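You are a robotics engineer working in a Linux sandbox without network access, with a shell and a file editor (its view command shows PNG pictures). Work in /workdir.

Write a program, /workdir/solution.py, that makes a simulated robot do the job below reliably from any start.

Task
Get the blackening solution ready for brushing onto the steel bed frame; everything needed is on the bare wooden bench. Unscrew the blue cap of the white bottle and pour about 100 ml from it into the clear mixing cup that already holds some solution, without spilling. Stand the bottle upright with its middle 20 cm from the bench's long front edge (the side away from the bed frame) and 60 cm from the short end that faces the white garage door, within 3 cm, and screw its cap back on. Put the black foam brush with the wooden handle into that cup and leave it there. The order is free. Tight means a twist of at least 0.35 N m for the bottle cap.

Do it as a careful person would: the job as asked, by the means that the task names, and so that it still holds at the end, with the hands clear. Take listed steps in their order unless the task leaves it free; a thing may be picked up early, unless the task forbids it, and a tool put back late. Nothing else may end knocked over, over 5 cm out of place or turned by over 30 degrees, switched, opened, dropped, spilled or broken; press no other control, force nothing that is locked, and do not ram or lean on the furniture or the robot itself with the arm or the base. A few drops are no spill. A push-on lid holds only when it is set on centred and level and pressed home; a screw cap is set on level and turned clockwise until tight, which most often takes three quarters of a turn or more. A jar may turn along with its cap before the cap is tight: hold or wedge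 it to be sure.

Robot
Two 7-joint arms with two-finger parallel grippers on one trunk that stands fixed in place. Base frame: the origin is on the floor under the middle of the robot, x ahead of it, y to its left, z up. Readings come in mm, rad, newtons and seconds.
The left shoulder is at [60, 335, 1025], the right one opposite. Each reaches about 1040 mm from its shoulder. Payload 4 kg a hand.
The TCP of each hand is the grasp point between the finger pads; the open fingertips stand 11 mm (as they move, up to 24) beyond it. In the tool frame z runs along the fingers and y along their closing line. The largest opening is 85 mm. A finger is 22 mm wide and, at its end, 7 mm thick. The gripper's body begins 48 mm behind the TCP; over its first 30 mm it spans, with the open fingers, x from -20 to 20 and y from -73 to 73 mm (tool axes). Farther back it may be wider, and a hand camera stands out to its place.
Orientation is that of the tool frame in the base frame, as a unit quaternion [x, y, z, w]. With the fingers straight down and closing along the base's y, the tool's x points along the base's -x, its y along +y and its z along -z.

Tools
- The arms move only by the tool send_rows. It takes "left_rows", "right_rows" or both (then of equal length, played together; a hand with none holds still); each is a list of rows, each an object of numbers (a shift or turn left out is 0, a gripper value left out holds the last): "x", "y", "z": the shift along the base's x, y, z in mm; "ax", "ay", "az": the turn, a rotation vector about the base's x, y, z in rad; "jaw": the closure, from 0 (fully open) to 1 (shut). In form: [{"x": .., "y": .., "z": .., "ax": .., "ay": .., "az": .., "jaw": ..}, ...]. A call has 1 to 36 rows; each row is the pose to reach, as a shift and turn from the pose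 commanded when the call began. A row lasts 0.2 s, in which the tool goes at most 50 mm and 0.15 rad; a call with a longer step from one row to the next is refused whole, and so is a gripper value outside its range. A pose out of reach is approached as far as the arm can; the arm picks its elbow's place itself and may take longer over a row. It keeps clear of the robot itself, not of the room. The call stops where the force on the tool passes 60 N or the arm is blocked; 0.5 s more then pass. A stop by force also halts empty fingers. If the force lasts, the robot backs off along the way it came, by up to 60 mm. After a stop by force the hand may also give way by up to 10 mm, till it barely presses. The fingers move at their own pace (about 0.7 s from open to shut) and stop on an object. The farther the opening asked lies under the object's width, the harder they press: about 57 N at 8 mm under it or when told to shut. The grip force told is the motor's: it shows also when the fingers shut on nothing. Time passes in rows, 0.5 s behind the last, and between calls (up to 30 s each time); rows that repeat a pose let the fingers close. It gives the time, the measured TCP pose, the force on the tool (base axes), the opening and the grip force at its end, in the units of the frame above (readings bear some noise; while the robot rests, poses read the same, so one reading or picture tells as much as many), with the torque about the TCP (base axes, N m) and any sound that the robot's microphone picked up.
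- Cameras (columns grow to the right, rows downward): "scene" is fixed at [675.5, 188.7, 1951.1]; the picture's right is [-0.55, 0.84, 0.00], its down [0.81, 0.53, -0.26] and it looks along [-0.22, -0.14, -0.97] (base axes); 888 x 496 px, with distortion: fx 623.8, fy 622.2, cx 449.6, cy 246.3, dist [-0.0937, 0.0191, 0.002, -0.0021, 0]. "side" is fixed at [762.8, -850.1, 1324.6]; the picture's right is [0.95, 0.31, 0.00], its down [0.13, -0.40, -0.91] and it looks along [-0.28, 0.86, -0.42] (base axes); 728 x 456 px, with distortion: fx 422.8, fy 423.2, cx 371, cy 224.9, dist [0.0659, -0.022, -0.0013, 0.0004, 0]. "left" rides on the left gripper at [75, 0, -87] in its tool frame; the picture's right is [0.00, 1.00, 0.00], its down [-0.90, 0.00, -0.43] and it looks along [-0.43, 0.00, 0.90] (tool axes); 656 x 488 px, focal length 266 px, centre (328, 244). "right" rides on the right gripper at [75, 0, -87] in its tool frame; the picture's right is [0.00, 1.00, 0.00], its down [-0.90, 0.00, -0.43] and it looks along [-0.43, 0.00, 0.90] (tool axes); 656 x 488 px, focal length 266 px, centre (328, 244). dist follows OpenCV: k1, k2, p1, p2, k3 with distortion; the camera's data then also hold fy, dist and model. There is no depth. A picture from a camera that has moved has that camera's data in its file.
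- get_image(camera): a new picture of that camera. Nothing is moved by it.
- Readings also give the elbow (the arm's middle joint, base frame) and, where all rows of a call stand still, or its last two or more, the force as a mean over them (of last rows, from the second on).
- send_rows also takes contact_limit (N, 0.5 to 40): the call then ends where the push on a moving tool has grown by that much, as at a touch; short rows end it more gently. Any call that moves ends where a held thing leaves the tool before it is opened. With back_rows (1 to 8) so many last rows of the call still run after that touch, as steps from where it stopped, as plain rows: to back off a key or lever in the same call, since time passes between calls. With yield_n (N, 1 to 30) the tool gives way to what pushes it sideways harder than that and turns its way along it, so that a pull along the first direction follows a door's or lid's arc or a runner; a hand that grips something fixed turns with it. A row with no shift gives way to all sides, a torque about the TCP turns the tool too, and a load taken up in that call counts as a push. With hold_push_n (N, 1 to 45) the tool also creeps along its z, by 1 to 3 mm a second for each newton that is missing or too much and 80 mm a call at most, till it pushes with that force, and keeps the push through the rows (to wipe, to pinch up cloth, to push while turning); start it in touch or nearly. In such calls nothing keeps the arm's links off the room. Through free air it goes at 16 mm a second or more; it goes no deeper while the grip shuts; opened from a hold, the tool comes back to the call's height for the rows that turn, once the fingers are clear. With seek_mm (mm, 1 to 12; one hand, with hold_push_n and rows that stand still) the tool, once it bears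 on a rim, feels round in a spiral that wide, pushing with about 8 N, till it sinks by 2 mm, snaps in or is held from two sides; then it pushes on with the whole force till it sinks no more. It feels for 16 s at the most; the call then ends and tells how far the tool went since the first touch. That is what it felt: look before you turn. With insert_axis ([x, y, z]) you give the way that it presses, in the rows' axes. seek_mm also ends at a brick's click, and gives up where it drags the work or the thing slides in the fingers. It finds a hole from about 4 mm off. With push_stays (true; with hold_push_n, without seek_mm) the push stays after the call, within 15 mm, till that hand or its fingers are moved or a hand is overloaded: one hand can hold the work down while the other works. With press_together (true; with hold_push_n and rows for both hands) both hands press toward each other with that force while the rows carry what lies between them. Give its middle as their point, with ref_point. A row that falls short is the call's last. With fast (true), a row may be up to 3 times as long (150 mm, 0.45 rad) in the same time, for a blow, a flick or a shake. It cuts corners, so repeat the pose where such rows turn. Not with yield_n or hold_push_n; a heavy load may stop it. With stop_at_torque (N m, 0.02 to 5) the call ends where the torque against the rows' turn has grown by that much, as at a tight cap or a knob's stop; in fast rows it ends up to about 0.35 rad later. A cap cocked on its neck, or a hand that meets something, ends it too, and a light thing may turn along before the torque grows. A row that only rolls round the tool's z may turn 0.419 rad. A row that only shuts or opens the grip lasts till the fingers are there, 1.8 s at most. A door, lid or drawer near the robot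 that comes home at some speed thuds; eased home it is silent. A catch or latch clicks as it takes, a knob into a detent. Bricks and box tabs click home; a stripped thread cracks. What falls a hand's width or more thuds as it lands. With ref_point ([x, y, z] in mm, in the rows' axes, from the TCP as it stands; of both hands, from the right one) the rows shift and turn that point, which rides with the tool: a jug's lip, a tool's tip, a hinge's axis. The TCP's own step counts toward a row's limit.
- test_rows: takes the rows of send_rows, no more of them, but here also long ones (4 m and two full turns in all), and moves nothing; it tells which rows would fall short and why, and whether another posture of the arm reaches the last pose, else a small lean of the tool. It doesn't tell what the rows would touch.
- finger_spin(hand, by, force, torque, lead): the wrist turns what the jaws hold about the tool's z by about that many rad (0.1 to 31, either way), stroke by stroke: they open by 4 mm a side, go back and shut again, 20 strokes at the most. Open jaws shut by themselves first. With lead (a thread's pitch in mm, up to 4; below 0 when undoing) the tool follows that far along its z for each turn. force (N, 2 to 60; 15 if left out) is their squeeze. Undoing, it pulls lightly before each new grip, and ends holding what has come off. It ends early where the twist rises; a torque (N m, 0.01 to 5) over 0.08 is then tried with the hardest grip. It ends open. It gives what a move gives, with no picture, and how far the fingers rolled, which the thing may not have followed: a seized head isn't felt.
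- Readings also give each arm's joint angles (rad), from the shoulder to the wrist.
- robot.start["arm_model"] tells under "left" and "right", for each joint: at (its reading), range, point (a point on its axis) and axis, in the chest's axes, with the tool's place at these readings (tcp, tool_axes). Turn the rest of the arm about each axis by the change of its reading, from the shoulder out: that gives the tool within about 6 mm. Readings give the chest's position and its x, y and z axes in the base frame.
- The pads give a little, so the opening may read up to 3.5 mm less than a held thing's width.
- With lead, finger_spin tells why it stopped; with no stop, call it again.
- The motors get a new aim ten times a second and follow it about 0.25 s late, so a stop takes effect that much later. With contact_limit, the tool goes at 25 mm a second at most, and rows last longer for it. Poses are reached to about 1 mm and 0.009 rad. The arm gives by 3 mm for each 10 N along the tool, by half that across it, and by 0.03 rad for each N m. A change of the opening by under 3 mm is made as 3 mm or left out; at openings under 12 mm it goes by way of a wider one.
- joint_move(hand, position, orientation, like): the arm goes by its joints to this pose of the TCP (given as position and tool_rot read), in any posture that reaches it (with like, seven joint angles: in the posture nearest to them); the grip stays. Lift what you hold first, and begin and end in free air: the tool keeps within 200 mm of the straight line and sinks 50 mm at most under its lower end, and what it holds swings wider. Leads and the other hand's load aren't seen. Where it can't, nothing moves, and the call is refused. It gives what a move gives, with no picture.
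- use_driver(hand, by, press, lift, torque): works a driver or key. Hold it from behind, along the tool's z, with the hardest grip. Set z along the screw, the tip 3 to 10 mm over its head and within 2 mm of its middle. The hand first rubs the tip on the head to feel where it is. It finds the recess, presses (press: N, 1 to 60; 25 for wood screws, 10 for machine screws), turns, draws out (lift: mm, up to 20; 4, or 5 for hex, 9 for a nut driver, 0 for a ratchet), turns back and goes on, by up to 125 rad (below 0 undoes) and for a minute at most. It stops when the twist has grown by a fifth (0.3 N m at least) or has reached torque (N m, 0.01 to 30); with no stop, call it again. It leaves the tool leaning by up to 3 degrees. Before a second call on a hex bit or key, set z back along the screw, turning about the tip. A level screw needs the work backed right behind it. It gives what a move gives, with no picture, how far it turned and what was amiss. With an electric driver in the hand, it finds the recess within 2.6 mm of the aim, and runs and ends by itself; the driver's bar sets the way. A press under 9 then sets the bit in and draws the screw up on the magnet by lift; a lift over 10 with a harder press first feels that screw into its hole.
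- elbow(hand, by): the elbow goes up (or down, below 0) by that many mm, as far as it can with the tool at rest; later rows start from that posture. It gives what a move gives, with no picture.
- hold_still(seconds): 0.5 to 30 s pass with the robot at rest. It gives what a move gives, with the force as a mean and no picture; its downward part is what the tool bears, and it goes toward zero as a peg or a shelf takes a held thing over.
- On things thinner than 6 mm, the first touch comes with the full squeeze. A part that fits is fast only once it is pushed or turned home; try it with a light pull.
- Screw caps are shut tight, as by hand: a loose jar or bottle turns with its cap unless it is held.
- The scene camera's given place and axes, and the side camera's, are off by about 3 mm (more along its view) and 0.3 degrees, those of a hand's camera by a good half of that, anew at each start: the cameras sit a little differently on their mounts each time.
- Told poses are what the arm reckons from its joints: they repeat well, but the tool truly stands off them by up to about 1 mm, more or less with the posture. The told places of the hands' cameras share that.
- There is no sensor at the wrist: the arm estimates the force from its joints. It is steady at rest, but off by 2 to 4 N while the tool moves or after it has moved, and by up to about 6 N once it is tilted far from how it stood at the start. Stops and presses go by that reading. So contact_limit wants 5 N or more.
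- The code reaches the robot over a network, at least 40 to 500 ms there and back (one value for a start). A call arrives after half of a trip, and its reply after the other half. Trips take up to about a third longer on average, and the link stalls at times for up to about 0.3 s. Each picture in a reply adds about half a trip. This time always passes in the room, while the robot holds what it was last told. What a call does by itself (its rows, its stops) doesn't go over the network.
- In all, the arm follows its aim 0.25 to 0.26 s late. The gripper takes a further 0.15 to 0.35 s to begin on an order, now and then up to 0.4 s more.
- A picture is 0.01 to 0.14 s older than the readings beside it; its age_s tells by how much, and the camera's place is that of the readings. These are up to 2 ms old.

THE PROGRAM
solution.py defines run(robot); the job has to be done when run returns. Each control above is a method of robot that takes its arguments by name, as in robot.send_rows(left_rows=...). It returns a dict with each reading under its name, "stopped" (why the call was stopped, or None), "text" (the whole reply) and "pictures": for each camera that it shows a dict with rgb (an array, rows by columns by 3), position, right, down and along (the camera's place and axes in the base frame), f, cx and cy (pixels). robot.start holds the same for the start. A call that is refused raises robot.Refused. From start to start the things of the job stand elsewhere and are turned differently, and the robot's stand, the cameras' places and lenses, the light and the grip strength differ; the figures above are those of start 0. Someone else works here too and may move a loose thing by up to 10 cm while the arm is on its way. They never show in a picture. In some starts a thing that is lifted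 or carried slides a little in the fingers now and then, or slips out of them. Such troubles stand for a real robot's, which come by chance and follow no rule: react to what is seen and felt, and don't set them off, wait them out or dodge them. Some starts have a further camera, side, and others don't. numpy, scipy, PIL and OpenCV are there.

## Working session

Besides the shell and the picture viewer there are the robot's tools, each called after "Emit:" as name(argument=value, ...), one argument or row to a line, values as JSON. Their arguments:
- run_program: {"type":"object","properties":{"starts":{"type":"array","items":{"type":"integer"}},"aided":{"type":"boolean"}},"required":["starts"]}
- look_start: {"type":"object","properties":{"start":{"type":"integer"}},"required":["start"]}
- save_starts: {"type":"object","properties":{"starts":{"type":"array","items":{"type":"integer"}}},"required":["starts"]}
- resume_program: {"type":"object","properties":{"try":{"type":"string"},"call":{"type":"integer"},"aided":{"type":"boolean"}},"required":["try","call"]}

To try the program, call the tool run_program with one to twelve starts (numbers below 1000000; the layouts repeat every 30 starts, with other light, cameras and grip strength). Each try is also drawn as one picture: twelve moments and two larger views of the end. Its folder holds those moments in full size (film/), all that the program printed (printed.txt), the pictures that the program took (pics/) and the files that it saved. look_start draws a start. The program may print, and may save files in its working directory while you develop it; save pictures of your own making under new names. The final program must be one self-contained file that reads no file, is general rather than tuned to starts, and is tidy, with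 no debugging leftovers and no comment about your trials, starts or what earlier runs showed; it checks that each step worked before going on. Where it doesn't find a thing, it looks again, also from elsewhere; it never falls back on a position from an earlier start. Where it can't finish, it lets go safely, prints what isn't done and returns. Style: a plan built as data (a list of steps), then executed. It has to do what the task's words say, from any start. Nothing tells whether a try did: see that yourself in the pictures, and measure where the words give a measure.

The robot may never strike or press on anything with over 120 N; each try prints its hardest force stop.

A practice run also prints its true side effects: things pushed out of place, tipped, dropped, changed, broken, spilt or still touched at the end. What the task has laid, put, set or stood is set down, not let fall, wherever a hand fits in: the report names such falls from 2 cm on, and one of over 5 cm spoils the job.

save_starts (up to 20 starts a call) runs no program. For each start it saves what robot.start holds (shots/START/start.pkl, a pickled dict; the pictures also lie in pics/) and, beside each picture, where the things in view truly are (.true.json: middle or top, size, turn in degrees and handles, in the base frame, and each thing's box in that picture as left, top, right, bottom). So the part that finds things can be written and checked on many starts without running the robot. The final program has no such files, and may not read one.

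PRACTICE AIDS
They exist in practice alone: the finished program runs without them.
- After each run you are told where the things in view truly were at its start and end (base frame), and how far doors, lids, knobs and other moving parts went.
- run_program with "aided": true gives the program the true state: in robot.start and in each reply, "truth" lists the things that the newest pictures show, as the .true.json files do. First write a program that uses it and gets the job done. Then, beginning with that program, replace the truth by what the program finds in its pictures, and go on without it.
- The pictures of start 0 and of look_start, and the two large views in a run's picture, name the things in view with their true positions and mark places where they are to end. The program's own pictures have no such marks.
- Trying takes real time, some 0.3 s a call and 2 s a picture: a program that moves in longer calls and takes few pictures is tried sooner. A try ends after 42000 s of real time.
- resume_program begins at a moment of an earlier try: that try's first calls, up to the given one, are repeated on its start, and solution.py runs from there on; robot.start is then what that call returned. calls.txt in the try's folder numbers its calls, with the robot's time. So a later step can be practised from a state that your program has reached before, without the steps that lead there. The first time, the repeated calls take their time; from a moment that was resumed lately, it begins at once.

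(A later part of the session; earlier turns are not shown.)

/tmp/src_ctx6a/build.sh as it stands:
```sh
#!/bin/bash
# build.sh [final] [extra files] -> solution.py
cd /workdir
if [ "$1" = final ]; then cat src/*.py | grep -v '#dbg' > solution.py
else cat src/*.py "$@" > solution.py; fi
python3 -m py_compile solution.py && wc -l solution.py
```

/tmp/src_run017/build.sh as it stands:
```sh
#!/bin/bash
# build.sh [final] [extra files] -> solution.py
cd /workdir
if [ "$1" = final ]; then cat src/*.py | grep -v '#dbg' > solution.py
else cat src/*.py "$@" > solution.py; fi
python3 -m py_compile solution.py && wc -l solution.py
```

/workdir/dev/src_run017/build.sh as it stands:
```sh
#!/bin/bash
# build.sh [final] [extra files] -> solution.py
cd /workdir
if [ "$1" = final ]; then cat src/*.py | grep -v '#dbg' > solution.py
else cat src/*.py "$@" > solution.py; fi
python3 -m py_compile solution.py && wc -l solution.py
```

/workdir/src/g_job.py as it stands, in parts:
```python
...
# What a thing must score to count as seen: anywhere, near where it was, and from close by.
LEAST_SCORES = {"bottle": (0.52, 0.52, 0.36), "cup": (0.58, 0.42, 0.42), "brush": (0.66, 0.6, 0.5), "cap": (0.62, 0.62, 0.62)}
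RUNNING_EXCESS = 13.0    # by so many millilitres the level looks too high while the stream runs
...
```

```bash
cd /workdir && sed -n 401,810p src/g_job.py
```

```text
            slide = self.see_cap(view) - self.cap_sight
            if slide[2] < -11:
                raise Trouble("the cap has slid too far between the fingers")
            xy = self.look_down(view, mouth_score, xy)
            over[:2] = xy - (R @ (self.cap_aim + slide * (abs(slide[0]) > 2.5, 0, 0)))[:2]
            right.go(over, R)
        right.go(on_bench(over, on_rim + slide[2] + 6), R, step=12)
        self.left.view()  #dbg
        reply = right.send([{}] * 3, hold_push_n=9, seek_mm=4)
        note("seek", right.p, right.read("force"), reply["stopped"], reply["text"][-200:].replace("\n", " | "))  #dbg
        slide = self.see_cap(right.view()) - self.cap_sight
        note("sunk %.1f" % (BENCH_TOP + on_rim + slide[2] - right.p[2]))  #dbg
        if right.p[2] > BENCH_TOP + on_rim + slide[2] - 5:
            right.go(over, R, step=12)
            raise Trouble("the cap has not gone over the neck")
        right.load, self.capped = NO_BALLS, True
        if norm(slide) > 4:
            right.grip(CAP_OPENING)
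            right.go(right.p + R @ (slide * (1, 0, 1)), step=8)

    def recap(self):
        right = self.right
        self.lay_cap()
        self.take_bottle()
        if not self.capped and not self.search("cap"):
            self.stand_bottle_aside()
            self.locate("cap")
        self.stand_for_work()
        if self.capped:
            self.unscrew()
            self.lay_cap()
        self.take_cap()
        self.set_cap_on()
        for _ in range(3):
            why = self.spin(by=14.0, torque=CAP_TWIST, lead=3.0)
            if why:
                break
        right.grip(CAP_OPENING)
        right.go(on_bench(right.p, CAP_TOP + CAP_LOOK), step=15)
        if "twist" not in why or not self.cap_level() < min(self.cap_seat + 2.5, BENCH_TOP + CAP_TOP):
            raise Trouble("the cap has not gone home")
        right.park()

    # ------------------------------------------------------------ pouring

    def watch(self):
        """The right camera's view, without what the bottle hides."""
        foot, axes = self.grip.thing(self.left.p, self.left.R)
        return self.right.view(rings(BOTTLE[:4] + (0, 4), foot, axes), rings(BOTTLE[3:] + (2, 5), foot, axes))

    def stand_by_cup(self):
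        """Has the bottle beside the cup and the right camera over it. Gives the heading and the side for pouring."""
        left, right, room = self.left, self.right, self.room
        right.park()
        self.take_bottle()
        if self.bottle_slide() > 16:
            self.stand_for_work()
        from_above = self.spot("cup", self.update(), room.cup, 125)
        if room.cup is None:
            self.locate("cup")
        yaw, side, way, watch = plan_pour(left, right, self.grip, self.bottle_place(), self.spurned)
        self.carry(*way)
        left.go(*pour_poses(self.grip, room.cup, yaw, side, 0.0), step=15)
        right.travel(*watch)
        self.see_bottle()
        if self.bottle_slide() > 16:
            raise Trouble("the bottle has slid too far between the fingers")
        view = self.watch()
        cup = self.spot("cup", view, room.cup, 115)
        if cup is None:
            self.spurned.append(view.origin)
            right.park()
            self.locate("cup")
            raise Trouble("the cup was not under the camera")
        shift, room.cup = cup - room.cup, cup
        if norm(shift) > 20:
            raise Trouble("the cup has been moved")
        if from_above is not None and norm(cup - from_above) < 16:
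            self.scene_error[:2] += cup - from_above
        if find_level(view, cup)[1] < 0.2:
            self.spurned.append(view.origin)
            raise Trouble("the level in the cup is not to be seen")
        return yaw, side

    def pour(self):
        """Tilts in steps till it runs, then by what is missing; the last word has the level at rest."""
        yaw, side = self.stand_by_cup()
        left, cup = self.left, self.room.cup

        def tilt():
            return np.arccos(min(self.grip.thing(left.p, left.R)[1][2, 2], 1.0))

        def tilt_to(angle, swing):
            angles = np.linspace(tilt(), min(angle, MOST_TILT), 12)
            left.go(*pour_poses(self.grip, cup, yaw, side, angles), step=20, swing=swing)
            self.check_bottle()

        def volume():
            view = self.watch()
            note("t %.1f tilt %.1f holds %.0f level %.2f clear %.2f cup %.2f" % (self.link.readings["clock"], np.degrees(tilt()), retained(tilt()), *find_level(view, cup), rim_score(view, cup)), "ml %.0f" % (cup_volume(find_level(view, cup)[0]) - (self.cup_held or 0)))  #dbg
            if rim_score(view, cup) < 0.3:
                raise Trouble("the cup is no longer under the bottle")
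            return cup_volume(find_level(view, cup)[0])

        def missing(wait=0.0):
            if wait:
                self.link.call("hold_still", seconds=wait)
                self.see_bottle()
            self.poured = volume() - self.cup_held
            return POUR_ML - self.poured

        def can_tilt_on():
            return tilt() < MOST_TILT - 0.05

        try:
            tilt_to(DRY_TILT, 0.08)
            self.see_bottle()
            if self.poured < 8:
                self.cup_held = volume()
            wanted = missing()
            if wanted < 8:
                return
            while can_tilt_on():
                tilt_to(tilt_for(retained(tilt()) - min(28, max(wanted, 15))), 0.05)
                if missing() < wanted - 8:
                    break
            for _ in range(3):
                wanted = missing(1.5)
                if wanted < 16 or not can_tilt_on():
                    break
                tilt_to(tilt_for(retained(tilt()) - wanted - RUNNING_EXCESS), 0.006)
            for _ in range(3):
                steepest, empty = tilt(), not can_tilt_on()
                tilt_to(steepest - 0.3, 0.1)
                wanted = missing(2.5)
                if wanted < 9 or empty:
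                    break
                tilt_to(steepest - 0.05, 0.05)
                tilt_to(tilt_for(retained(steepest) - 0.7 * wanted), 0.008)
                self.link.call("hold_still", seconds=2.0)
        finally:
            if self.holds_bottle():
                tilt_to(0.0, 0.1)
        volume()  #dbg

    # ------------------------------------------------------------ the brush

    def holds_brush(self, hand):
        return abs(hand.width - 2 * HANDLE_RADIUS) < 4

    def check_brush(self):
        if not self.holds_brush(self.brush_hold.hand):
            raise Trouble("the brush is not in the hand")

    def hold_brush(self, hand, grip):
        hand.load, self.brush_hold, self.room.brush = grip.load(BRUSH_BALLS), Hold(hand, grip), None

    def release_brush(self):
        self.check_brush()
        hand = self.brush_hold.hand
        hand.grip(BRUSH_OPENING)
        hand.load, self.brush_hold = NO_BALLS, None

    def pinch_brush(self, hand, grip):
        """Closes the fingertips on the handle of the lying brush. Gives the pose in which that lay."""
        p, R = grip.tool(*level(self.room.brush))
        hand.grip(BRUSH_OPENING)
        hand.travel(way_in(p, R)[0], R)
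        view, offsets = hand.view(), np.arange(-20, 21, 2.0)
        pose, value = find_near(lambda b: near_brush_score(view, b), self.room.brush, offsets, offsets, offsets[::2] / 130)
        note("brush near", pose, "%.2f" % value)  #dbg
        if value < 0.38:
            raise Trouble("the brush is not under the hand")
        self.room.brush, (p, R) = pose, grip.tool(*level(pose))
        hand.go(way_in(p, R)[1:3], R, step=15)
        if hand.touch(p, force=8, step=2.5):
            hand.go(hand.p + 1.5 * UP)
        view, offsets = hand.view(), np.arange(-8, 9, 2.0)
        value = find_near(lambda b: np.maximum(near_brush_score(view, b), handle_score(view, b)), pose, offsets, offsets, (-0.03, 0, 0.03))[1]
        note("between the fingers %.2f" % value, hand.p - p)  #dbg
        if value < 0.2:
            hand.go(way_in(p, R)[0], step=20)
            raise Trouble("the brush is not between the fingers")
        hand.grip(0)
        note("brush width", hand.width, hand.p)  #dbg
        if not self.holds_brush(hand):
            raise Trouble("the fingers have missed the handle")
        self.hold_brush(hand, grip)
        return pose

    def see_brush(self, grip):
        """Notes how the brush sits between the fingers now, after being taken with that grip."""
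        self.check_brush()
        hand = self.brush_hold.hand
        view, (origin, frame) = hand.view(), grip.thing(hand.p, hand.R)

        def fit(slide):
            middle, axes = swung(slide)
            return held_brush_score(view, origin + middle @ frame.T, frame @ axes)

        slide, value = find_within(fit, (-28, -4, -0.4), (24, 4, 0.7), (3, 1, 0.03))
        note("brush in hand", slide, "%.2f" % value)  #dbg
        if value < 0.3:
            raise Trouble("the brush is not to be seen in the hand")
        self.hold_brush(hand, grip.after(*swung(slide)))
        return self.brush_hold.grip

    def lay_brush(self):
        """Lays the brush on the bench if a hand has it."""
        if self.brush_hold is not None:
            hand, grip = self.brush_hold
            if grip.thing(hand.p, hand.R)[0][2] > BENCH_TOP + BRUSH_CARRY + 35:
                hand.go(*plan_sinking(hand, grip), step=30)
            balls = place_balls(hand_balls(2 * HANDLE_RADIUS), hand.p, hand.R)
            low = hand.p - (np.min(balls[:, 2] - balls[:, 3]) - BENCH_TOP) * UP
            hand.go(low + 12 * UP, step=15)
            hand.touch(low, force=8, step=4)
            self.release_brush()
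            middle, axes = grip.thing(hand.p, hand.R)
            note("brush laid", middle)  #dbg
            self.room.brush = np.append(middle[:2], brush_yaw(axes))
            hand.go(way_in(hand.p, hand.R)[0], step=20)

    def check_cup(self):
        """Makes sure that the scene camera shows the cup nowhere else, and no bare wood in its place."""
        cup, view = self.room.cup, self.update()
        bare = view.share(view.wood, rings([(RIM_HEIGHT - 10, RIM_RADIUS - 8)], on_bench(cup)))
        note("bare at cup %.2f" % bare)  #dbg
        if self.room.cup is not cup or bare > 0.5:
            raise Trouble("the cup has been moved")

    def bring_brush(self):
        """Brings the brush, close over the bench, to the side of the cup. Gives the last move."""
        room = self.room
        for _ in range(4):
            self.lay_brush()
            self.park()
            self.update()
            try:
                move = plan_pick(self.hands, self.locate("brush"))
            except NoWay:
                if room.bottle is not None and norm(room.bottle - room.brush[:2]) < BRUSH_LENGTH:
                    self.take_bottle()
                    self.stand_bottle_aside()
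                raise
            pose = self.pinch_brush(move.hand, move.grip)
            self.check_cup()
            cost, way = plan_brush_way(pose, move)
            if not np.isfinite(cost):
                raise Trouble("the way for the brush is not free")
            move.hand.go(way[0][0], way[1][0], step=15)
            move.hand.go(way[0][1:], way[1][1:], step=30)
            if move.dip is not None:
                return move
        raise Trouble("the brush has not got to the cup")

    def aim_brush(self, move):
        """The brush's grip as it is now, and the yaw and lean nearest to the planned ones that will do with it."""
        grip = self.see_brush(move.grip)
        spin, lean = grid(rad([0, -15, 15]), LEANS)
        costs = dip_costs(move.hand, grip, move.dip[0] + spin, lean) + np.abs(spin) + np.abs(lean - move.dip[1])
        best = np.argmin(costs)
        if not np.isfinite(costs[best]):
            raise Trouble("this grip won't get the brush into the cup")
        return grip, (move.dip[0] + spin[best], lean[best])

    def raise_brush(self, move):
        """Tilts the level brush up beside the cup, till it hangs over that."""
        self.check_cup()
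        self.aim_brush(move)
        p, R = move.grip.tool(*rising(move.end, *dipping(self.room.cup, *move.dip, HIGH_CARRY)))
        if self.room.clearance(place_balls(move.hand.load, p[1:], R[1:])).min() < 3:
            raise Trouble("the brush has swung too far between the fingers")
        move.hand.go(p, R, step=30)

    def lower_brush(self, move):
        """Lowers the hanging brush into the cup and lets go."""
        hand = move.hand
        grip, dip = self.aim_brush(move)
        self.check_cup()
        (over, inside), R = grip.tool(*dipping(self.room.cup, *dip, np.array([HIGH_CARRY, 0])))
        note("re-centre", over - hand.p, turn_vector(R @ hand.R.T))  #dbg
        hand.go(over, R, step=15)
        try:
            hand.touch(inside, force=7, step=5)
            note("lowered", hand.p - inside, hand.width)  #dbg
            self.check_brush()
            self.check_cup()
            if hand.p[2] > inside[2] + 35:
                raise Trouble("the brush has met something on its way into the cup")
        except Trouble:
            hand.follow([over], R, step=20)
            raise
        hand.view()  #dbg
        self.release_brush()
        self.room.dipped = True
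        hand.go(backing_away(hand.p, hand.R), step=15)
        hand.view()  #dbg

    def brush_in_cup(self):
        """Whether the scene camera shows no brush on the bench, and a hand's camera shows it in the cup."""
        room = self.room
        room.dipped = True
        self.park()
        if self.spot("brush", self.update()) is None:
            for hand in self.hands:
                p, R = watch_costs(hand, room.cup)[:2]
                if len(p) and np.isfinite(hand.plan_travel(p[0], R[0])[0]):
                    hand.travel(p[0], R[0])
                    view = hand.view()
                    hand.park()
                    cup = self.spot("cup", view, room.cup, 30)
                    if cup is not None and foam_in_cup(view, cup):
                        return True
        room.dipped = False
        return False

    def dip_brush(self):
        self.lay_brush()
        self.locate("cup")
        if not self.brush_in_cup():
            move = self.bring_brush()
            self.raise_brush(move)
            self.lower_brush(move)
            if not self.brush_in_cup():
                raise Trouble("the brush is not in the cup")

    # ------------------------------------------------------------ at the end, and after a trouble

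    def look_over(self):
        """Makes sure that the bottle has stayed in its place."""
        goal = self.room.bench.point(GOAL_FROM_FRONT, GOAL_FROM_END)
        if self.grip is not None or norm(self.locate("bottle") - goal) > 22:
            self.place_bottle()

    def recover(self):
        """Notes what the hands have lost, and frees them."""
        left, right = self.hands
        left.view(); right.view(); self.overview()  #dbg
        if self.grip is not None and not self.holds_bottle():
            self.grip, left.load = None, NO_BALLS
            left.grip(FULL_OPENING)
            left.follow([left.p - 90 * left.R[:, 2] * (1, 1, 0.3)], left.R, step=20)
        if right.load is CAP_BALLS and not self.holds_cap():
            right.load = NO_BALLS
        if self.brush_hold is not None and not self.holds_brush(self.brush_hold.hand):
            self.brush_hold.hand.load, self.brush_hold = NO_BALLS, None
        for hand in self.hands:
            if not len(hand.load) and hand.width < CAP_OPENING - 5:
                hand.grip(CAP_OPENING)

    def let_go(self):
        """Sets down whatever the hands hold, and takes them out of the way."""
        for part in (self.lay_cap, self.lay_brush, self.right.park, self.stand_bottle_aside, self.left.park):
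            try:
                part()
            except Trouble as trouble:
                print(f"Letting go: {trouble}.")
                self.recover()


Step = namedtuple("Step", "what do needs", defaults=(None,))
PLAN = [
    Step("find the bench and the things on it", Job.survey),
    Step("unscrew the cap", Job.uncap, needs=Job.survey),
    Step("pour 100 ml into the cup", Job.pour, needs=Job.uncap),
    Step("screw the cap back on", Job.recap, needs=Job.uncap),
    Step("stand the bottle in its place", Job.place_bottle, needs=Job.survey),
    Step("put the brush into the cup", Job.dip_brush, needs=Job.survey),
    Step("see that the bottle has stayed in its place", Job.look_over, needs=Job.place_bottle),
]


def attempt(job, step):
    """Does the step, beginning it again after a trouble. Tells whether it is done; if not, the hands have let go."""
    troubles = [None]
    for _ in range(ATTEMPTS):
        try:
            note("t %.0f" % job.link.readings["clock"], "=====", step.what)  #dbg
            if troubles[-1] is NoWay and troubles.count(NoWay) == 1:
                job.look_around()
            step.do(job)
            return True
        except Trouble as trouble:
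            print(f"Trying to {step.what}: {trouble}.")
            note("TROUBLE", trouble)  #dbg
            troubles.append(type(trouble))
            job.recover()
    job.let_go()
    return False


def run(robot):
    job, done = Job(robot), [None]
    for step in PLAN:
        if step.needs in done and attempt(job, step):
            done.append(step.do)
    print(f"Poured about {job.poured:.0f} ml.")
    for step in PLAN:
        if step.do not in done:
            print(f"Not done: {step.what}.")
    note("t %.0f" % job.link.readings["clock"], "END poured %.0f" % job.poured)  #dbg
```

```bash
cd /workdir && sed -i 's/"brush": (0.66, 0.6, 0.5)/"brush": (0.66, 0.64, 0.5)/' src/g_job.py && grep -n LEAST_SCORES src/g_job.py && src/build.sh && cp -r src dev/src_run018
```

```text
7:LEAST_SCORES = {"bottle": (0.52, 0.52, 0.36), "cup": (0.58, 0.42, 0.42), "brush": (0.66, 0.64, 0.5), "cap": (0.62, 0.62, 0.62)}
55:        return pose if value >= LEAST_SCORES[name][int(near is not None) + int(close)] else None
106:        for name in LEAST_SCORES:
2246 solution.py
```

Emit:
run_program(
  starts=[173,149,160,72,73,74,75,76,77,78,79,80],
)

```text
start 173: the program ran to its end; ended at 951 s after 442 calls; force stops 0; side effects: none; picture: runs/023_start173/film.png
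truly, at the start (base frame, mm): blackener bottle middle [601.0, 207.0, 884.0], turned 91.0 degrees; mixing cup middle [715.0, 102.0, 862.0], turned -101.0 degrees; bare bench top top [955.0, -115.0, 800.0], turned -90.0 degrees; foam brush middle [596.0, 14.0, 808.0], turned -103.0 degrees; bottle cap middle [601.0, 207.0, 963.0], turned 91.0 degrees
truly, at the end (base frame, mm): blackener bottle middle [754.0, -53.0, 884.0], turned -141.0 degrees; mixing cup middle [715.0, 102.0, 862.0], turned -101.0 degrees; bare bench top top [955.0, -115.0, 800.0], turned -90.0 degrees; foam brush middle [641.0, 52.0, 808.0], turned -108.0 degrees
Trying to put the brush into the cup: the brush is not between the fingers.
Trying to put the brush into the cup: there is no way to take the brush.
Trying to put the brush into the cup: there is no way to take the brush.
Trying to put the brush into the cup: there is no way to take the brush.
Trying to put the brush into the cup: there is no way to take the brush.
Trying to put the brush into the cup: there is no way to take the brush.
Trying to put the brush into the cup: there is no way to take the brush.
Trying to put the brush into the cup: there is no way to take the brush.
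Poured about 94 ml.
Not done: put the brush into the cup.

start 149: the program ran to its end; ended at 448 s after 207 calls; force stops 0; side effects: none; picture: runs/023_start149/film.png
truly, at the start (base frame, mm): blackener bottle middle [673.0, 23.0, 884.0], turned -178.0 degrees; mixing cup middle [729.0, 310.0, 862.0], turned 167.0 degrees; bare bench top top [955.0, -115.0, 800.0], turned -90.0 degrees; foam brush middle [592.0, -342.0, 808.0], turned -103.0 degrees; bottle cap middle [673.0, 23.0, 963.0], turned -178.0 degrees
truly, at the end (base frame, mm): blackener bottle middle [761.0, -50.0, 884.0], turned -177.0 degrees; mixing cup middle [729.0, 310.0, 862.0], turned 166.0 degrees; bare bench top top [955.0, -115.0, 800.0], turned -90.0 degrees; foam brush middle [714.0, 329.0, 902.0], turned -51.0 degrees
truly, parts that move: degreaser spray trigger turns from 0 (shut) to 20 (open) degrees: -0 at the start, -0 to -0 on the way, -0 at the end
Poured about 95 ml.

start 160: the program ran to its end; ended at 517 s after 212 calls; force stops 0; side effects: none; picture: runs/023_start160/film.png
truly, at the start (base frame, mm): blackener bottle middle [696.0, -2.0, 884.0], turned 18.0 degrees; mixing cup middle [651.0, 238.0, 862.0], turned 132.0 degrees; bare bench top top [905.0, -115.0, 800.0], turned -90.0 degrees; foam brush middle [669.0, -247.0, 808.0], turned 170.0 degrees; bottle cap middle [696.0, -2.0, 963.0], turned 18.0 degrees
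truly, at the end (base frame, mm): blackener bottle middle [709.0, -53.0, 884.0], turned -19.0 degrees; mixing cup middle [651.0, 238.0, 862.0], turned 132.0 degrees; bare bench top top [905.0, -115.0, 800.0], turned -90.0 degrees; foam brush middle [639.0, 261.0, 904.0], turned -51.0 degrees
truly, parts that move: degreaser spray trigger turns from 0 (shut) to 20 (open) degrees: -0 at the start, -0 to -0 on the way, -0 at the end
Poured about 102 ml.

start 72: the program ran to its end; ended at 513 s after 229 calls; force stops 0; side effects: none; picture: runs/023_start72/film.png
truly, at the start (base frame, mm): blackener bottle middle [757.0, 12.0, 884.0], turned 86.0 degrees; mixing cup middle [695.0, 415.0, 862.0], turned -42.0 degrees; bare bench top top [955.0, -115.0, 800.0], turned -90.0 degrees; foam brush middle [683.0, -314.0, 808.0], turned 177.0 degrees
truly, at the end (base frame, mm): blackener bottle middle [756.0, -49.0, 884.0], turned 91.0 degrees; mixing cup middle [695.0, 415.0, 862.0], turned -42.0 degrees; bare bench top top [955.0, -115.0, 800.0], turned -90.0 degrees; foam brush middle [704.0, 392.0, 905.0], turned 114.0 degrees
truly, parts that move: degreaser spray trigger turns from 0 (shut) to 20 (open) degrees: -0 at the start, -0 to -0 on the way, -0 at the end
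Trying to put the brush into the cup: the brush is not between the fingers.
Poured about 102 ml.

start 73: the program ran to its end; ended at 472 s after 241 calls; force stops 0; side effects: none; picture: runs/023_start73/film.png
truly, at the start (base frame, mm): blackener bottle middle [657.0, -63.0, 884.0], turned 1.0 degrees; mixing cup middle [609.0, 124.0, 862.0], turned -122.0 degrees; bare bench top top [905.0, -165.0, 800.0], turned -90.0 degrees; foam brush middle [659.0, -397.0, 808.0], turned 39.0 degrees; bottle cap middle [657.0, -63.0, 963.0], turned 1.0 degrees
truly, at the end (base frame, mm): blackener bottle middle [708.0, -103.0, 884.0], turned -9.0 degrees; mixing cup middle [609.0, 124.0, 862.0], turned -122.0 degrees; bare bench top top [905.0, -165.0, 800.0], turned -90.0 degrees; foam brush middle [593.0, 104.0, 904.0], turned 49.0 degrees
Trying to stand the bottle in its place: the bottle does not stand where it should.
Poured about 107 ml.

start 74: the program ran to its end; ended at 422 s after 205 calls; force stops 0; side effects: none; picture: runs/023_start74/film.png
truly, at the start (base frame, mm): blackener bottle middle [641.0, -106.0, 884.0], turned 71.0 degrees; mixing cup middle [609.0, 251.0, 862.0], turned -106.0 degrees; bare bench top top [905.0, -165.0, 800.0], turned -90.0 degrees; foam brush middle [661.0, -480.0, 808.0], turned -12.0 degrees; bottle cap middle [641.0, -106.0, 963.0], turned 71.0 degrees
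truly, at the end (base frame, mm): blackener bottle middle [709.0, -104.0, 884.0], turned 37.0 degrees; mixing cup middle [609.0, 251.0, 862.0], turned -106.0 degrees; bare bench top top [905.0, -165.0, 800.0], turned -90.0 degrees; foam brush middle [596.0, 273.0, 903.0], turned -54.0 degrees
truly, parts that move: degreaser spray trigger turns from 0 (shut) to 20 (open) degrees: -0 at the start, -0 to -0 on the way, -0 at the end
Poured about 100 ml.

start 75: the program ran to its end; ended at 438 s after 209 calls; force stops 0; side effects: none; picture: runs/023_start75/film.png
truly, at the start (base frame, mm): blackener bottle middle [605.0, 139.0, 884.0], turned 118.0 degrees; mixing cup middle [623.0, 325.0, 862.0], turned 177.0 degrees; bare bench top top [955.0, -65.0, 800.0], turned -90.0 degrees; foam brush middle [761.0, -221.0, 808.0], turned -89.0 degrees; bottle cap middle [605.0, 139.0, 963.0], turned 118.0 degrees
truly, at the end (base frame, mm): blackener bottle middle [756.0, 1.0, 884.0], turned 65.0 degrees; mixing cup middle [623.0, 325.0, 862.0], turned 177.0 degrees; bare bench top top [955.0, -65.0, 800.0], turned -90.0 degrees; foam brush middle [607.0, 345.0, 903.0], turned -59.0 degrees
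Poured about 99 ml.

start 76: the program ran to its end; ended at 458 s after 214 calls; force stops 0; side effects: none; picture: runs/023_start76/film.png
truly, at the start (base frame, mm): blackener bottle middle [683.0, -90.0, 884.0], turned -161.0 degrees; mixing cup middle [514.0, 256.0, 862.0], turned 129.0 degrees; bare bench top top [855.0, -115.0, 800.0], turned -90.0 degrees; foam brush middle [592.0, -467.0, 808.0], turned 76.0 degrees; bottle cap middle [683.0, -90.0, 963.0], turned -161.0 degrees
truly, at the end (base frame, mm): blackener bottle middle [654.0, -53.0, 884.0], turned -151.0 degrees; mixing cup middle [514.0, 256.0, 862.0], turned 129.0 degrees; bare bench top top [855.0, -115.0, 800.0], turned -90.0 degrees; foam brush middle [510.0, 232.0, 904.0], turned 82.0 degrees
Poured about 98 ml.

start 77: the program ran to its end; ended at 515 s after 211 calls; force stops 0; side effects: none; picture: runs/023_start77/film.png
truly, at the start (base frame, mm): blackener bottle middle [699.0, -185.0, 884.0], turned -26.0 degrees; mixing cup middle [684.0, 109.0, 862.0], turned 158.0 degrees; bare bench top top [905.0, -115.0, 800.0], turned -90.0 degrees; foam brush middle [614.0, -409.0, 808.0], turned -126.0 degrees; bottle cap middle [699.0, -185.0, 963.0], turned -26.0 degrees
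truly, at the end (base frame, mm): blackener bottle middle [705.0, -53.0, 884.0], turned 18.0 degrees; mixing cup middle [684.0, 109.0, 862.0], turned 158.0 degrees; bare bench top top [905.0, -115.0, 800.0], turned -90.0 degrees; foam brush middle [702.0, 124.0, 905.0], turned -139.0 degrees
Poured about 107 ml.

start 78: the program ran to its end; ended at 426 s after 199 calls; force stops 0; side effects: none; picture: runs/023_start78/film.png
truly, at the start (base frame, mm): blackener bottle middle [697.0, 62.0, 884.0], turned 165.0 degrees; mixing cup middle [571.0, 69.0, 862.0], turned -150.0 degrees; bare bench top top [905.0, -115.0, 800.0], turned -90.0 degrees; foam brush middle [631.0, -195.0, 808.0], turned 29.0 degrees
truly, at the end (base frame, mm): blackener bottle middle [705.0, -45.0, 884.0], turned -68.0 degrees; mixing cup middle [571.0, 69.0, 862.0], turned -150.0 degrees; bare bench top top [905.0, -115.0, 800.0], turned -90.0 degrees; foam brush middle [547.0, 79.0, 903.0], turned -27.0 degrees
truly, parts that move: degreaser spray trigger turns from 0 (shut) to 20 (open) degrees: -0 at the start, -0 to -0 on the way, -0 at the end
Poured about 106 ml.

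start 79: the program ran to its end; ended at 432 s after 210 calls; force stops 0; side effects: none; picture: runs/023_start79/film.png
truly, at the start (base frame, mm): blackener bottle middle [680.0, -247.0, 884.0], turned -14.0 degrees; mixing cup middle [600.0, 38.0, 862.0], turned 152.0 degrees; bare bench top top [855.0, -165.0, 800.0], turned -90.0 degrees; foam brush middle [521.0, -532.0, 808.0], turned 45.0 degrees; bottle cap middle [680.0, -247.0, 963.0], turned -14.0 degrees; levelling foot middle [840.0, -209.0, 1017.0], turned -90.0 degrees; hammer-in insert middle [840.0, -209.0, 991.0], turned -90.0 degrees; steel sample plate middle [790.0, -29.0, 805.0], turned -90.0 degrees; blackened steel plate middle [790.0, 161.0, 805.0], turned -90.0 degrees
truly, at the end (base frame, mm): blackener bottle middle [656.0, -106.0, 884.0], turned 55.0 degrees; mixing cup middle [600.0, 38.0, 862.0], turned 152.0 degrees; bare bench top top [855.0, -165.0, 800.0], turned -90.0 degrees; foam brush middle [576.0, 43.0, 903.0], turned -13.0 degrees
truly, parts that move: degreaser spray trigger turns from 0 (shut) to 20 (open) degrees: -0 at the start, -0 to -0 on the way, -0 at the end
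Trying to put the brush into the cup: the right hand did not get there (stopped in row 9 (right hand): the held thing left the tool; the commanded pose is now the measured one).
Poured about 102 ml.

start 80: the program ran to its end; ended at 437 s after 190 calls; force stops 0; side effects: none; picture: runs/023_start80/film.png
truly, at the start (base frame, mm): blackener bottle middle [601.0, 88.0, 884.0], turned -129.0 degrees; mixing cup middle [560.0, 345.0, 862.0], turned 72.0 degrees; bare bench top top [905.0, -65.0, 800.0], turned -90.0 degrees; foam brush middle [608.0, -209.0, 808.0], turned -42.0 degrees; bottle cap middle [601.0, 88.0, 963.0], turned -129.0 degrees
truly, at the end (base frame, mm): blackener bottle middle [707.0, -7.0, 884.0], turned 174.0 degrees; mixing cup middle [560.0, 345.0, 862.0], turned 72.0 degrees; foam brush middle [564.0, 321.0, 904.0], turned 95.0 degrees
Poured about 101 ml.
```

```bash
cd /workdir && ls runs | tail -15 && cat runs/023_start173/notes.txt | cut -c1-220 | head -150
```

```text
017_start69
017_start70
017_start71
023_start149
023_start160
023_start173
023_start72
023_start73
023_start74
023_start75
023_start76
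023_start77
023_start78
023_start79
023_start80
t 0 ===== find the bench and the things on it
left travel [ 365.   545.  1154.9] cost 0.34 0.0 0.0 1 [-0.61  0.14  0.    1.36 -0.    1.64  2.39]
right travel [ 365.  -545.  1154.9] cost 0.30 0.0 0.0 1 [-0.61  0.14 -0.    1.36 -0.    1.64  2.39]
left travel [ 510.   330.  1134.9] cost 0.31 0.0 0.0 1 [-0.    0.03  0.    1.63  0.    1.06 -0.  ]
left travel [ 365.   545.  1154.9] cost 0.15 0.0 0.0 1 [-0.61  0.14  0.    1.36  0.    1.64 -0.01]
left travel [ 510.    33.  1134.9] cost 0.34 0.0 0.0 1 [ 0.74  0.3   0.    1.3   0.29  1.24 -0.8 ]
left travel [ 365.   545.  1154.9] cost 0.34 0.0 0.0 1 [-0.61  0.14  0.    1.36  0.    1.64 -0.82]
right travel [ 510.  -330.  1134.9] cost 0.31 0.0 0.0 1 [ 0.    0.03 -0.    1.63 -0.    1.06  0.  ]
right travel [ 365.  -545.  1154.9] cost 0.15 0.0 0.0 1 [-0.61  0.14 -0.    1.36  0.    1.64 -0.01]
right travel [ 510.   -33.  1134.9] cost 0.34 0.0 0.0 1 [ 0.74  0.3  -0.    1.3   0.29  1.24 -0.8 ]
right travel [ 365.  -545.  1154.9] cost 0.34 0.0 0.0 1 [-0.61  0.14 -0.    1.36  0.    1.64 -0.78]
bench [554.95 547.24] -0.0016422610896486907
t 58 cup far [711.8   94.64] 0.76
t 58 bottle far [598.39 199.64] 0.77
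t 58 brush far [593.43   8.13   4.47] 0.85
t 58 ===== unscrew the cap
t 58 bottle far [598.3  199.54] 0.77
left travel [531.28 295.48 883.  ] cost 0.67 0.0 50.0 1 [-0.62  0.82  0.    2.13  1.62 -1.35 -0.19]
t 76 bottle close [600.28 209.78] 0.68
t 78 bottle close [600.72 209.65] 0.65
held [-0.09 -0.11 -0.5   0.1 ] 0.64 True 85.1
held [ 2.61  1.56 -2.14  0.04] 0.67 True 68.1
t 84 cup far [711.6   94.68] 0.76
t 84 brush far [593.44   8.24   4.47] 0.85
work cost here inf [600.32 210.41   0.59  -0.96]
work spot [ 628.68 -222.88   -0.     -0.87]
held [ 2.22  1.74 -2.3   0.03] 0.65 True 68.1
set down [ 629.14 -222.8     0.44   -0.88]
held [-1.66  1.78 -0.15  0.09] 0.61 True 85.1
held [ 1.27  1.25 -1.78  0.05] 0.62 True 68.1
cap seen at [  1.26   1.04 154.21] 0.67
right travel [ 629.43 -222.99 1062.  ] cost 0.35 0.0 50.0 1 [ 0.19  0.71 -0.    0.61 -0.    1.82  0.55]
top [ 632.   -227.59] 0.82 [ 629.43 -222.99]
top [ 632.41 -223.82] 0.82 [ 629.43 -222.99]
spin {'by': -14.0, 'torque': 1.5, 'lead': -3.0} [ 630.8 -226.8  988.3] 32.9 [-0.07  0.76 -0.55  1.02  0.37  1.45  2.6 ] fingers rolled: -11.694 | strokes: 4 | stopped: it has come off its thread and is still held
held [ 1.76  1.51 -1.49  0.01] 0.58 False 67.7
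right travel [ 673.21 -512.95  875.  ] cost 0.52 50.0 50.0 1 [-0.29  0.9  -0.    0.84 -0.    1.41  2.38]
cap in hand [-2.86  1.55 -0.54] 0.49 32.9
cap laid [ 673.3 -513.3  824. ]
top [ 674.71 -515.38] 0.81 [ 673.21 -512.95]
t 197 ===== pour 100 ml into the cup
right travel [ 365.  -545.  1154.9] cost 0.23 0.0 0.0 1 [-0.61  0.14 -0.    1.36 -0.    1.64  2.39]
held [ 1.33  1.55 -1.56  0.  ] 0.61 False 67.7
t 200 cup far [711.8   94.64] 0.76
t 200 brush far [593.43   8.13   4.47] 0.87
t 200 cap far [ 669.95 -517.82] 0.85
t 200 cup far [711.8   94.64] 0.76
pour plan cost 0.08 yaw -29 side 1 [  0.01   0.04   0.04   1.   -29.1  -95.67 277.49   0.18   0.59  -0.79]
held [ 1.38  1.57 -1.65  0.01] 0.68 False 67.7
right travel [681.09  -6.33 962.76] cost 0.43 0.0 50.0 1 [ 0.24  0.73 -0.    1.11 -0.66  1.03  1.3 ]
held [ 1.    1.72 -1.56  0.01] 0.72 False 67.7
t 220 cup close [718.06  98.06] 0.79
held [ 1.95  1.36 -2.25  0.01] 0.67 False 67.7
t 226.1 tilt 55.9 holds 503 level 23.68 clear 0.59 cup 0.73 ml 116
t 226.1 tilt 55.9 holds 503 level 23.66 clear 0.58 cup 0.73 ml -0
t 230.0 tilt 64.2 holds 473 level 23.60 clear 0.59 cup 0.75 ml -0
t 231.9 tilt 68.7 holds 447 level 23.54 clear 0.60 cup 0.77 ml -1
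t 233.8 tilt 72.1 holds 418 level 23.54 clear 0.60 cup 0.77 ml -1
t 235.5 tilt 74.1 holds 395 level 23.57 clear 0.60 cup 0.79 ml -1
t 237.2 tilt 76.3 holds 364 level 23.51 clear 0.61 cup 0.78 ml -1
t 238.9 tilt 78.1 holds 335 level 23.38 clear 0.62 cup 0.78 ml -2
t 240.6 tilt 79.8 holds 308 level 23.41 clear 0.61 cup 0.78 ml -1
t 242.2 tilt 81.4 holds 283 level 23.35 clear 0.62 cup 0.79 ml -2
t 244.0 tilt 83.1 holds 254 level 23.32 clear 0.62 cup 0.81 ml -2
t 245.6 tilt 84.8 holds 225 level 24.36 clear 0.56 cup 0.85 ml 3
t 247.3 tilt 86.7 holds 195 level 24.69 clear 0.52 cup 0.85 ml 5
t 249.2 tilt 88.4 holds 167 level 26.62 clear 0.49 cup 0.85 ml 15
held [ 1.29  1.29 -2.01  0.01] 0.62 False 67.7
t 252.0 tilt 88.4 holds 167 level 33.05 clear 0.47 cup 0.85 ml 49
held [ 1.79  1.   -2.12  0.01] 0.65 False 67.7
t 259.8 tilt 92.3 holds 107 level 42.31 clear 0.41 cup 0.86 ml 100
held [ 1.91  1.46 -2.18  0.01] 0.64 False 67.7
t 266.6 tilt 75.7 holds 373 level 41.21 clear 0.51 cup 0.81 ml 94
t 272.3 tilt 0.3 holds 531 level 41.15 clear 0.53 cup 0.78 ml 93
t 272 ===== screw the cap back on
held [ 0.58  2.1  -0.62  0.  ] 0.71 False 67.7
t 272 cap far [ 676.79 -514.63] 0.85
held [ 0.59  2.07 -0.76  0.  ] 0.70 False 67.7
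t 272 cup far [718.1   99.26] 0.70
t 272 brush far [599.77  11.69   4.47] 0.84
t 272 cap far [ 676.79 -514.63] 0.85
work cost here inf [752.26 159.63 150.33  -0.53]
right travel [ 365.  -545.  1154.9] cost 0.40 50.0 0.0 1 [-0.61  0.14 -0.    1.36 -0.    1.64  1.38]
work spot [ 628.68 -222.88   -0.     -0.61]
held [ 0.86  1.96 -1.71 -0.  ] 0.69 False 67.7
set down [ 629.74 -222.84    0.39   -0.61]
held [-5.16  1.44  0.16  0.01] 0.62 False 85.1
held [ 3.97  1.48 -1.56  0.01] 0.63 False 68.1
t 303 cap far [ 676.   -514.39] 0.85
right travel [ 674.71 -515.38  909.  ] cost 0.33 0.0 0.0 1 [-0.29  0.92 -0.    0.85  0.    1.37 -0.54]
top [ 671.8  -515.49] 0.82 [ 674.71 -515.38]
top [ 674.31 -514.11] 0.81 [ 674.71 -515.38]
cap in hand [-1.31  1.64  2.71] 0.44 32.9
right travel [ 625.61 -220.39 1062.  ] cost 0.56 0.0 50.0 1 [ 0.19  0.7  -0.    0.63 -0.    1.81  2.6 ]
cap in hand [-1.89  0.6   3.32] 0.59 32.9
top [ 634.2  -224.85] 0.83 [ 625.61 -220.39]
cap in hand [-2.16  0.77  3.29] 0.62 32.9
top [ 633.81 -224.58] 0.84 [ 634.2  -224.85]
seek [ 631.1 -224.2  985.5] [2.4 0.9 0.2] stopped in row 3 (right hand): it sank and bears again, or is held from two sides; the commanded pose is now the measured one 0, 1024.9] | chest axes: [[1.0, 0.0, 0.0], [0.0, 1.0
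cap in hand [-2.13  0.92  3.14] 0.61 32.9
sunk 7.9
spin {'by': 14.0, 'torque': 0.55, 'lead': 3.0} [ 629.4 -224.6  982.9] 48.5 [ 0.22  0.69  0.08  1.06 -0.05  1.39  0.56] fingers rolled: 9.233 | strokes: 5 | stopped: the twist at the wrist rose to the torque asked for
cap seen at [  4.36  -0.48 154.24] 0.60
right travel [ 365.  -545.  1154.9] cost 0.31 50.0 0.0 1 [-0.61  0.14 -0.    1.36 -0.    1.64  0.54]
t 401 ===== stand the bottle in its place
held [ 4.19  1.45 -1.72  0.03] 0.68 True 67.7
t 401 cup far [718.05  98.06] 0.77
t 401 brush far [599.65  11.57   4.47] 0.86
held [ 4.77  1.02 -1.48  0.03] 0.70 True 67.7
set down [754.59 -52.44   0.49   0.43]
t 419 bottle close [752.55 -52.12] 0.50
left travel [ 365.   545.  1154.9] cost 0.90 110.0 0.0 1 [-0.61  0.14  0.    1.36 -0.    1.64  0.89]
t 432 ===== put the brush into the cup
t 432 cup far [717.86  98.1 ] 0.78
t 432 bottle far [757.79 -54.55] 0.78
t 432 cup far [717.86  98.1 ] 0.78
t 432 brush far [599.65  11.57   4.47] 0.85
t 432 brush far [599.63  11.58   4.47] 0.85
t 432 bottle far [757.58 -54.55] 0.78
t 432 cup far [717.86  98.1 ] 0.78
t 432 brush far [599.65  11.63   4.47] 0.85
t 432 brush far [599.65  11.63   4.47] 0.85
brush plan 4.22 left along 3 pitch 110 rolled 1 by [ 81.1  288.91   0.35] to [120. 250.] yaw -83 RELAY
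left travel [584.52 -28.01 922.58] cost 0.60 0.0 50.0 1 [ 0.75  1.06  0.    0.41  0.32  1.83 -2.02]
brush near [593.63  11.49   4.47] 0.66
between the fingers 0.10 [ 1.69 -2.55  6.49]
TROUBLE the brush is not between the fingers
t 460 ===== put the brush into the cup
t 460 cup far [717.86  98.1 ] 0.78
left travel [ 365.   545.  1154.9] cost 0.47 0.0 0.0 2 [-0.61  0.14  0.    1.36  0.    1.64 -2.07]
t 470 bottle far [757.79 -54.55] 0.78
t 470 cup far [717.86  98.1 ] 0.78
t 470 brush far [641.86  46.12   4.41] 0.77
MOVED brush [593.63  11.49   4.47] [641.86  46.12   4.41]
t 470 brush far [641.99  46.09   4.42] 0.77
t 470 bottle far [757.79 -54.55] 0.78
t 470 cup far [717.86  98.1 ] 0.78
t 470 brush far [642.02  46.18   4.41] 0.77
t 470 brush far [642.02  46.05   4.42] 0.77
t 479 bottle far [757.79 -54.55] 0.79
left travel [ 648.55 -101.89  883.  ] cost 0.95 0.0 180.0 1 [ 1.06  0.99  0.    0.98 -1.75 -1.41  1.19]
t 493 bottle close [751.52 -52.61] 0.46
t 495 bottle close [752.14 -52.53] 0.50
held [1.82 0.56 1.05 0.09] 0.70 True 85.1
held [ 4.64  1.57 -2.78  0.04] 0.72 True 67.3
held [ 3.76  1.64 -2.21  0.04] 0.73 True 67.3
set down [734.12 -84.45   1.17   0.44]
t 515 bottle close [731.38 -83.44] 0.49
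left travel [ 365.   545.  1154.9] cost 0.92 110.0 0.0 1 [-0.61  0.14  0.    1.36 -0.    1.64  0.96]
TROUBLE there is no way to take the brush
```

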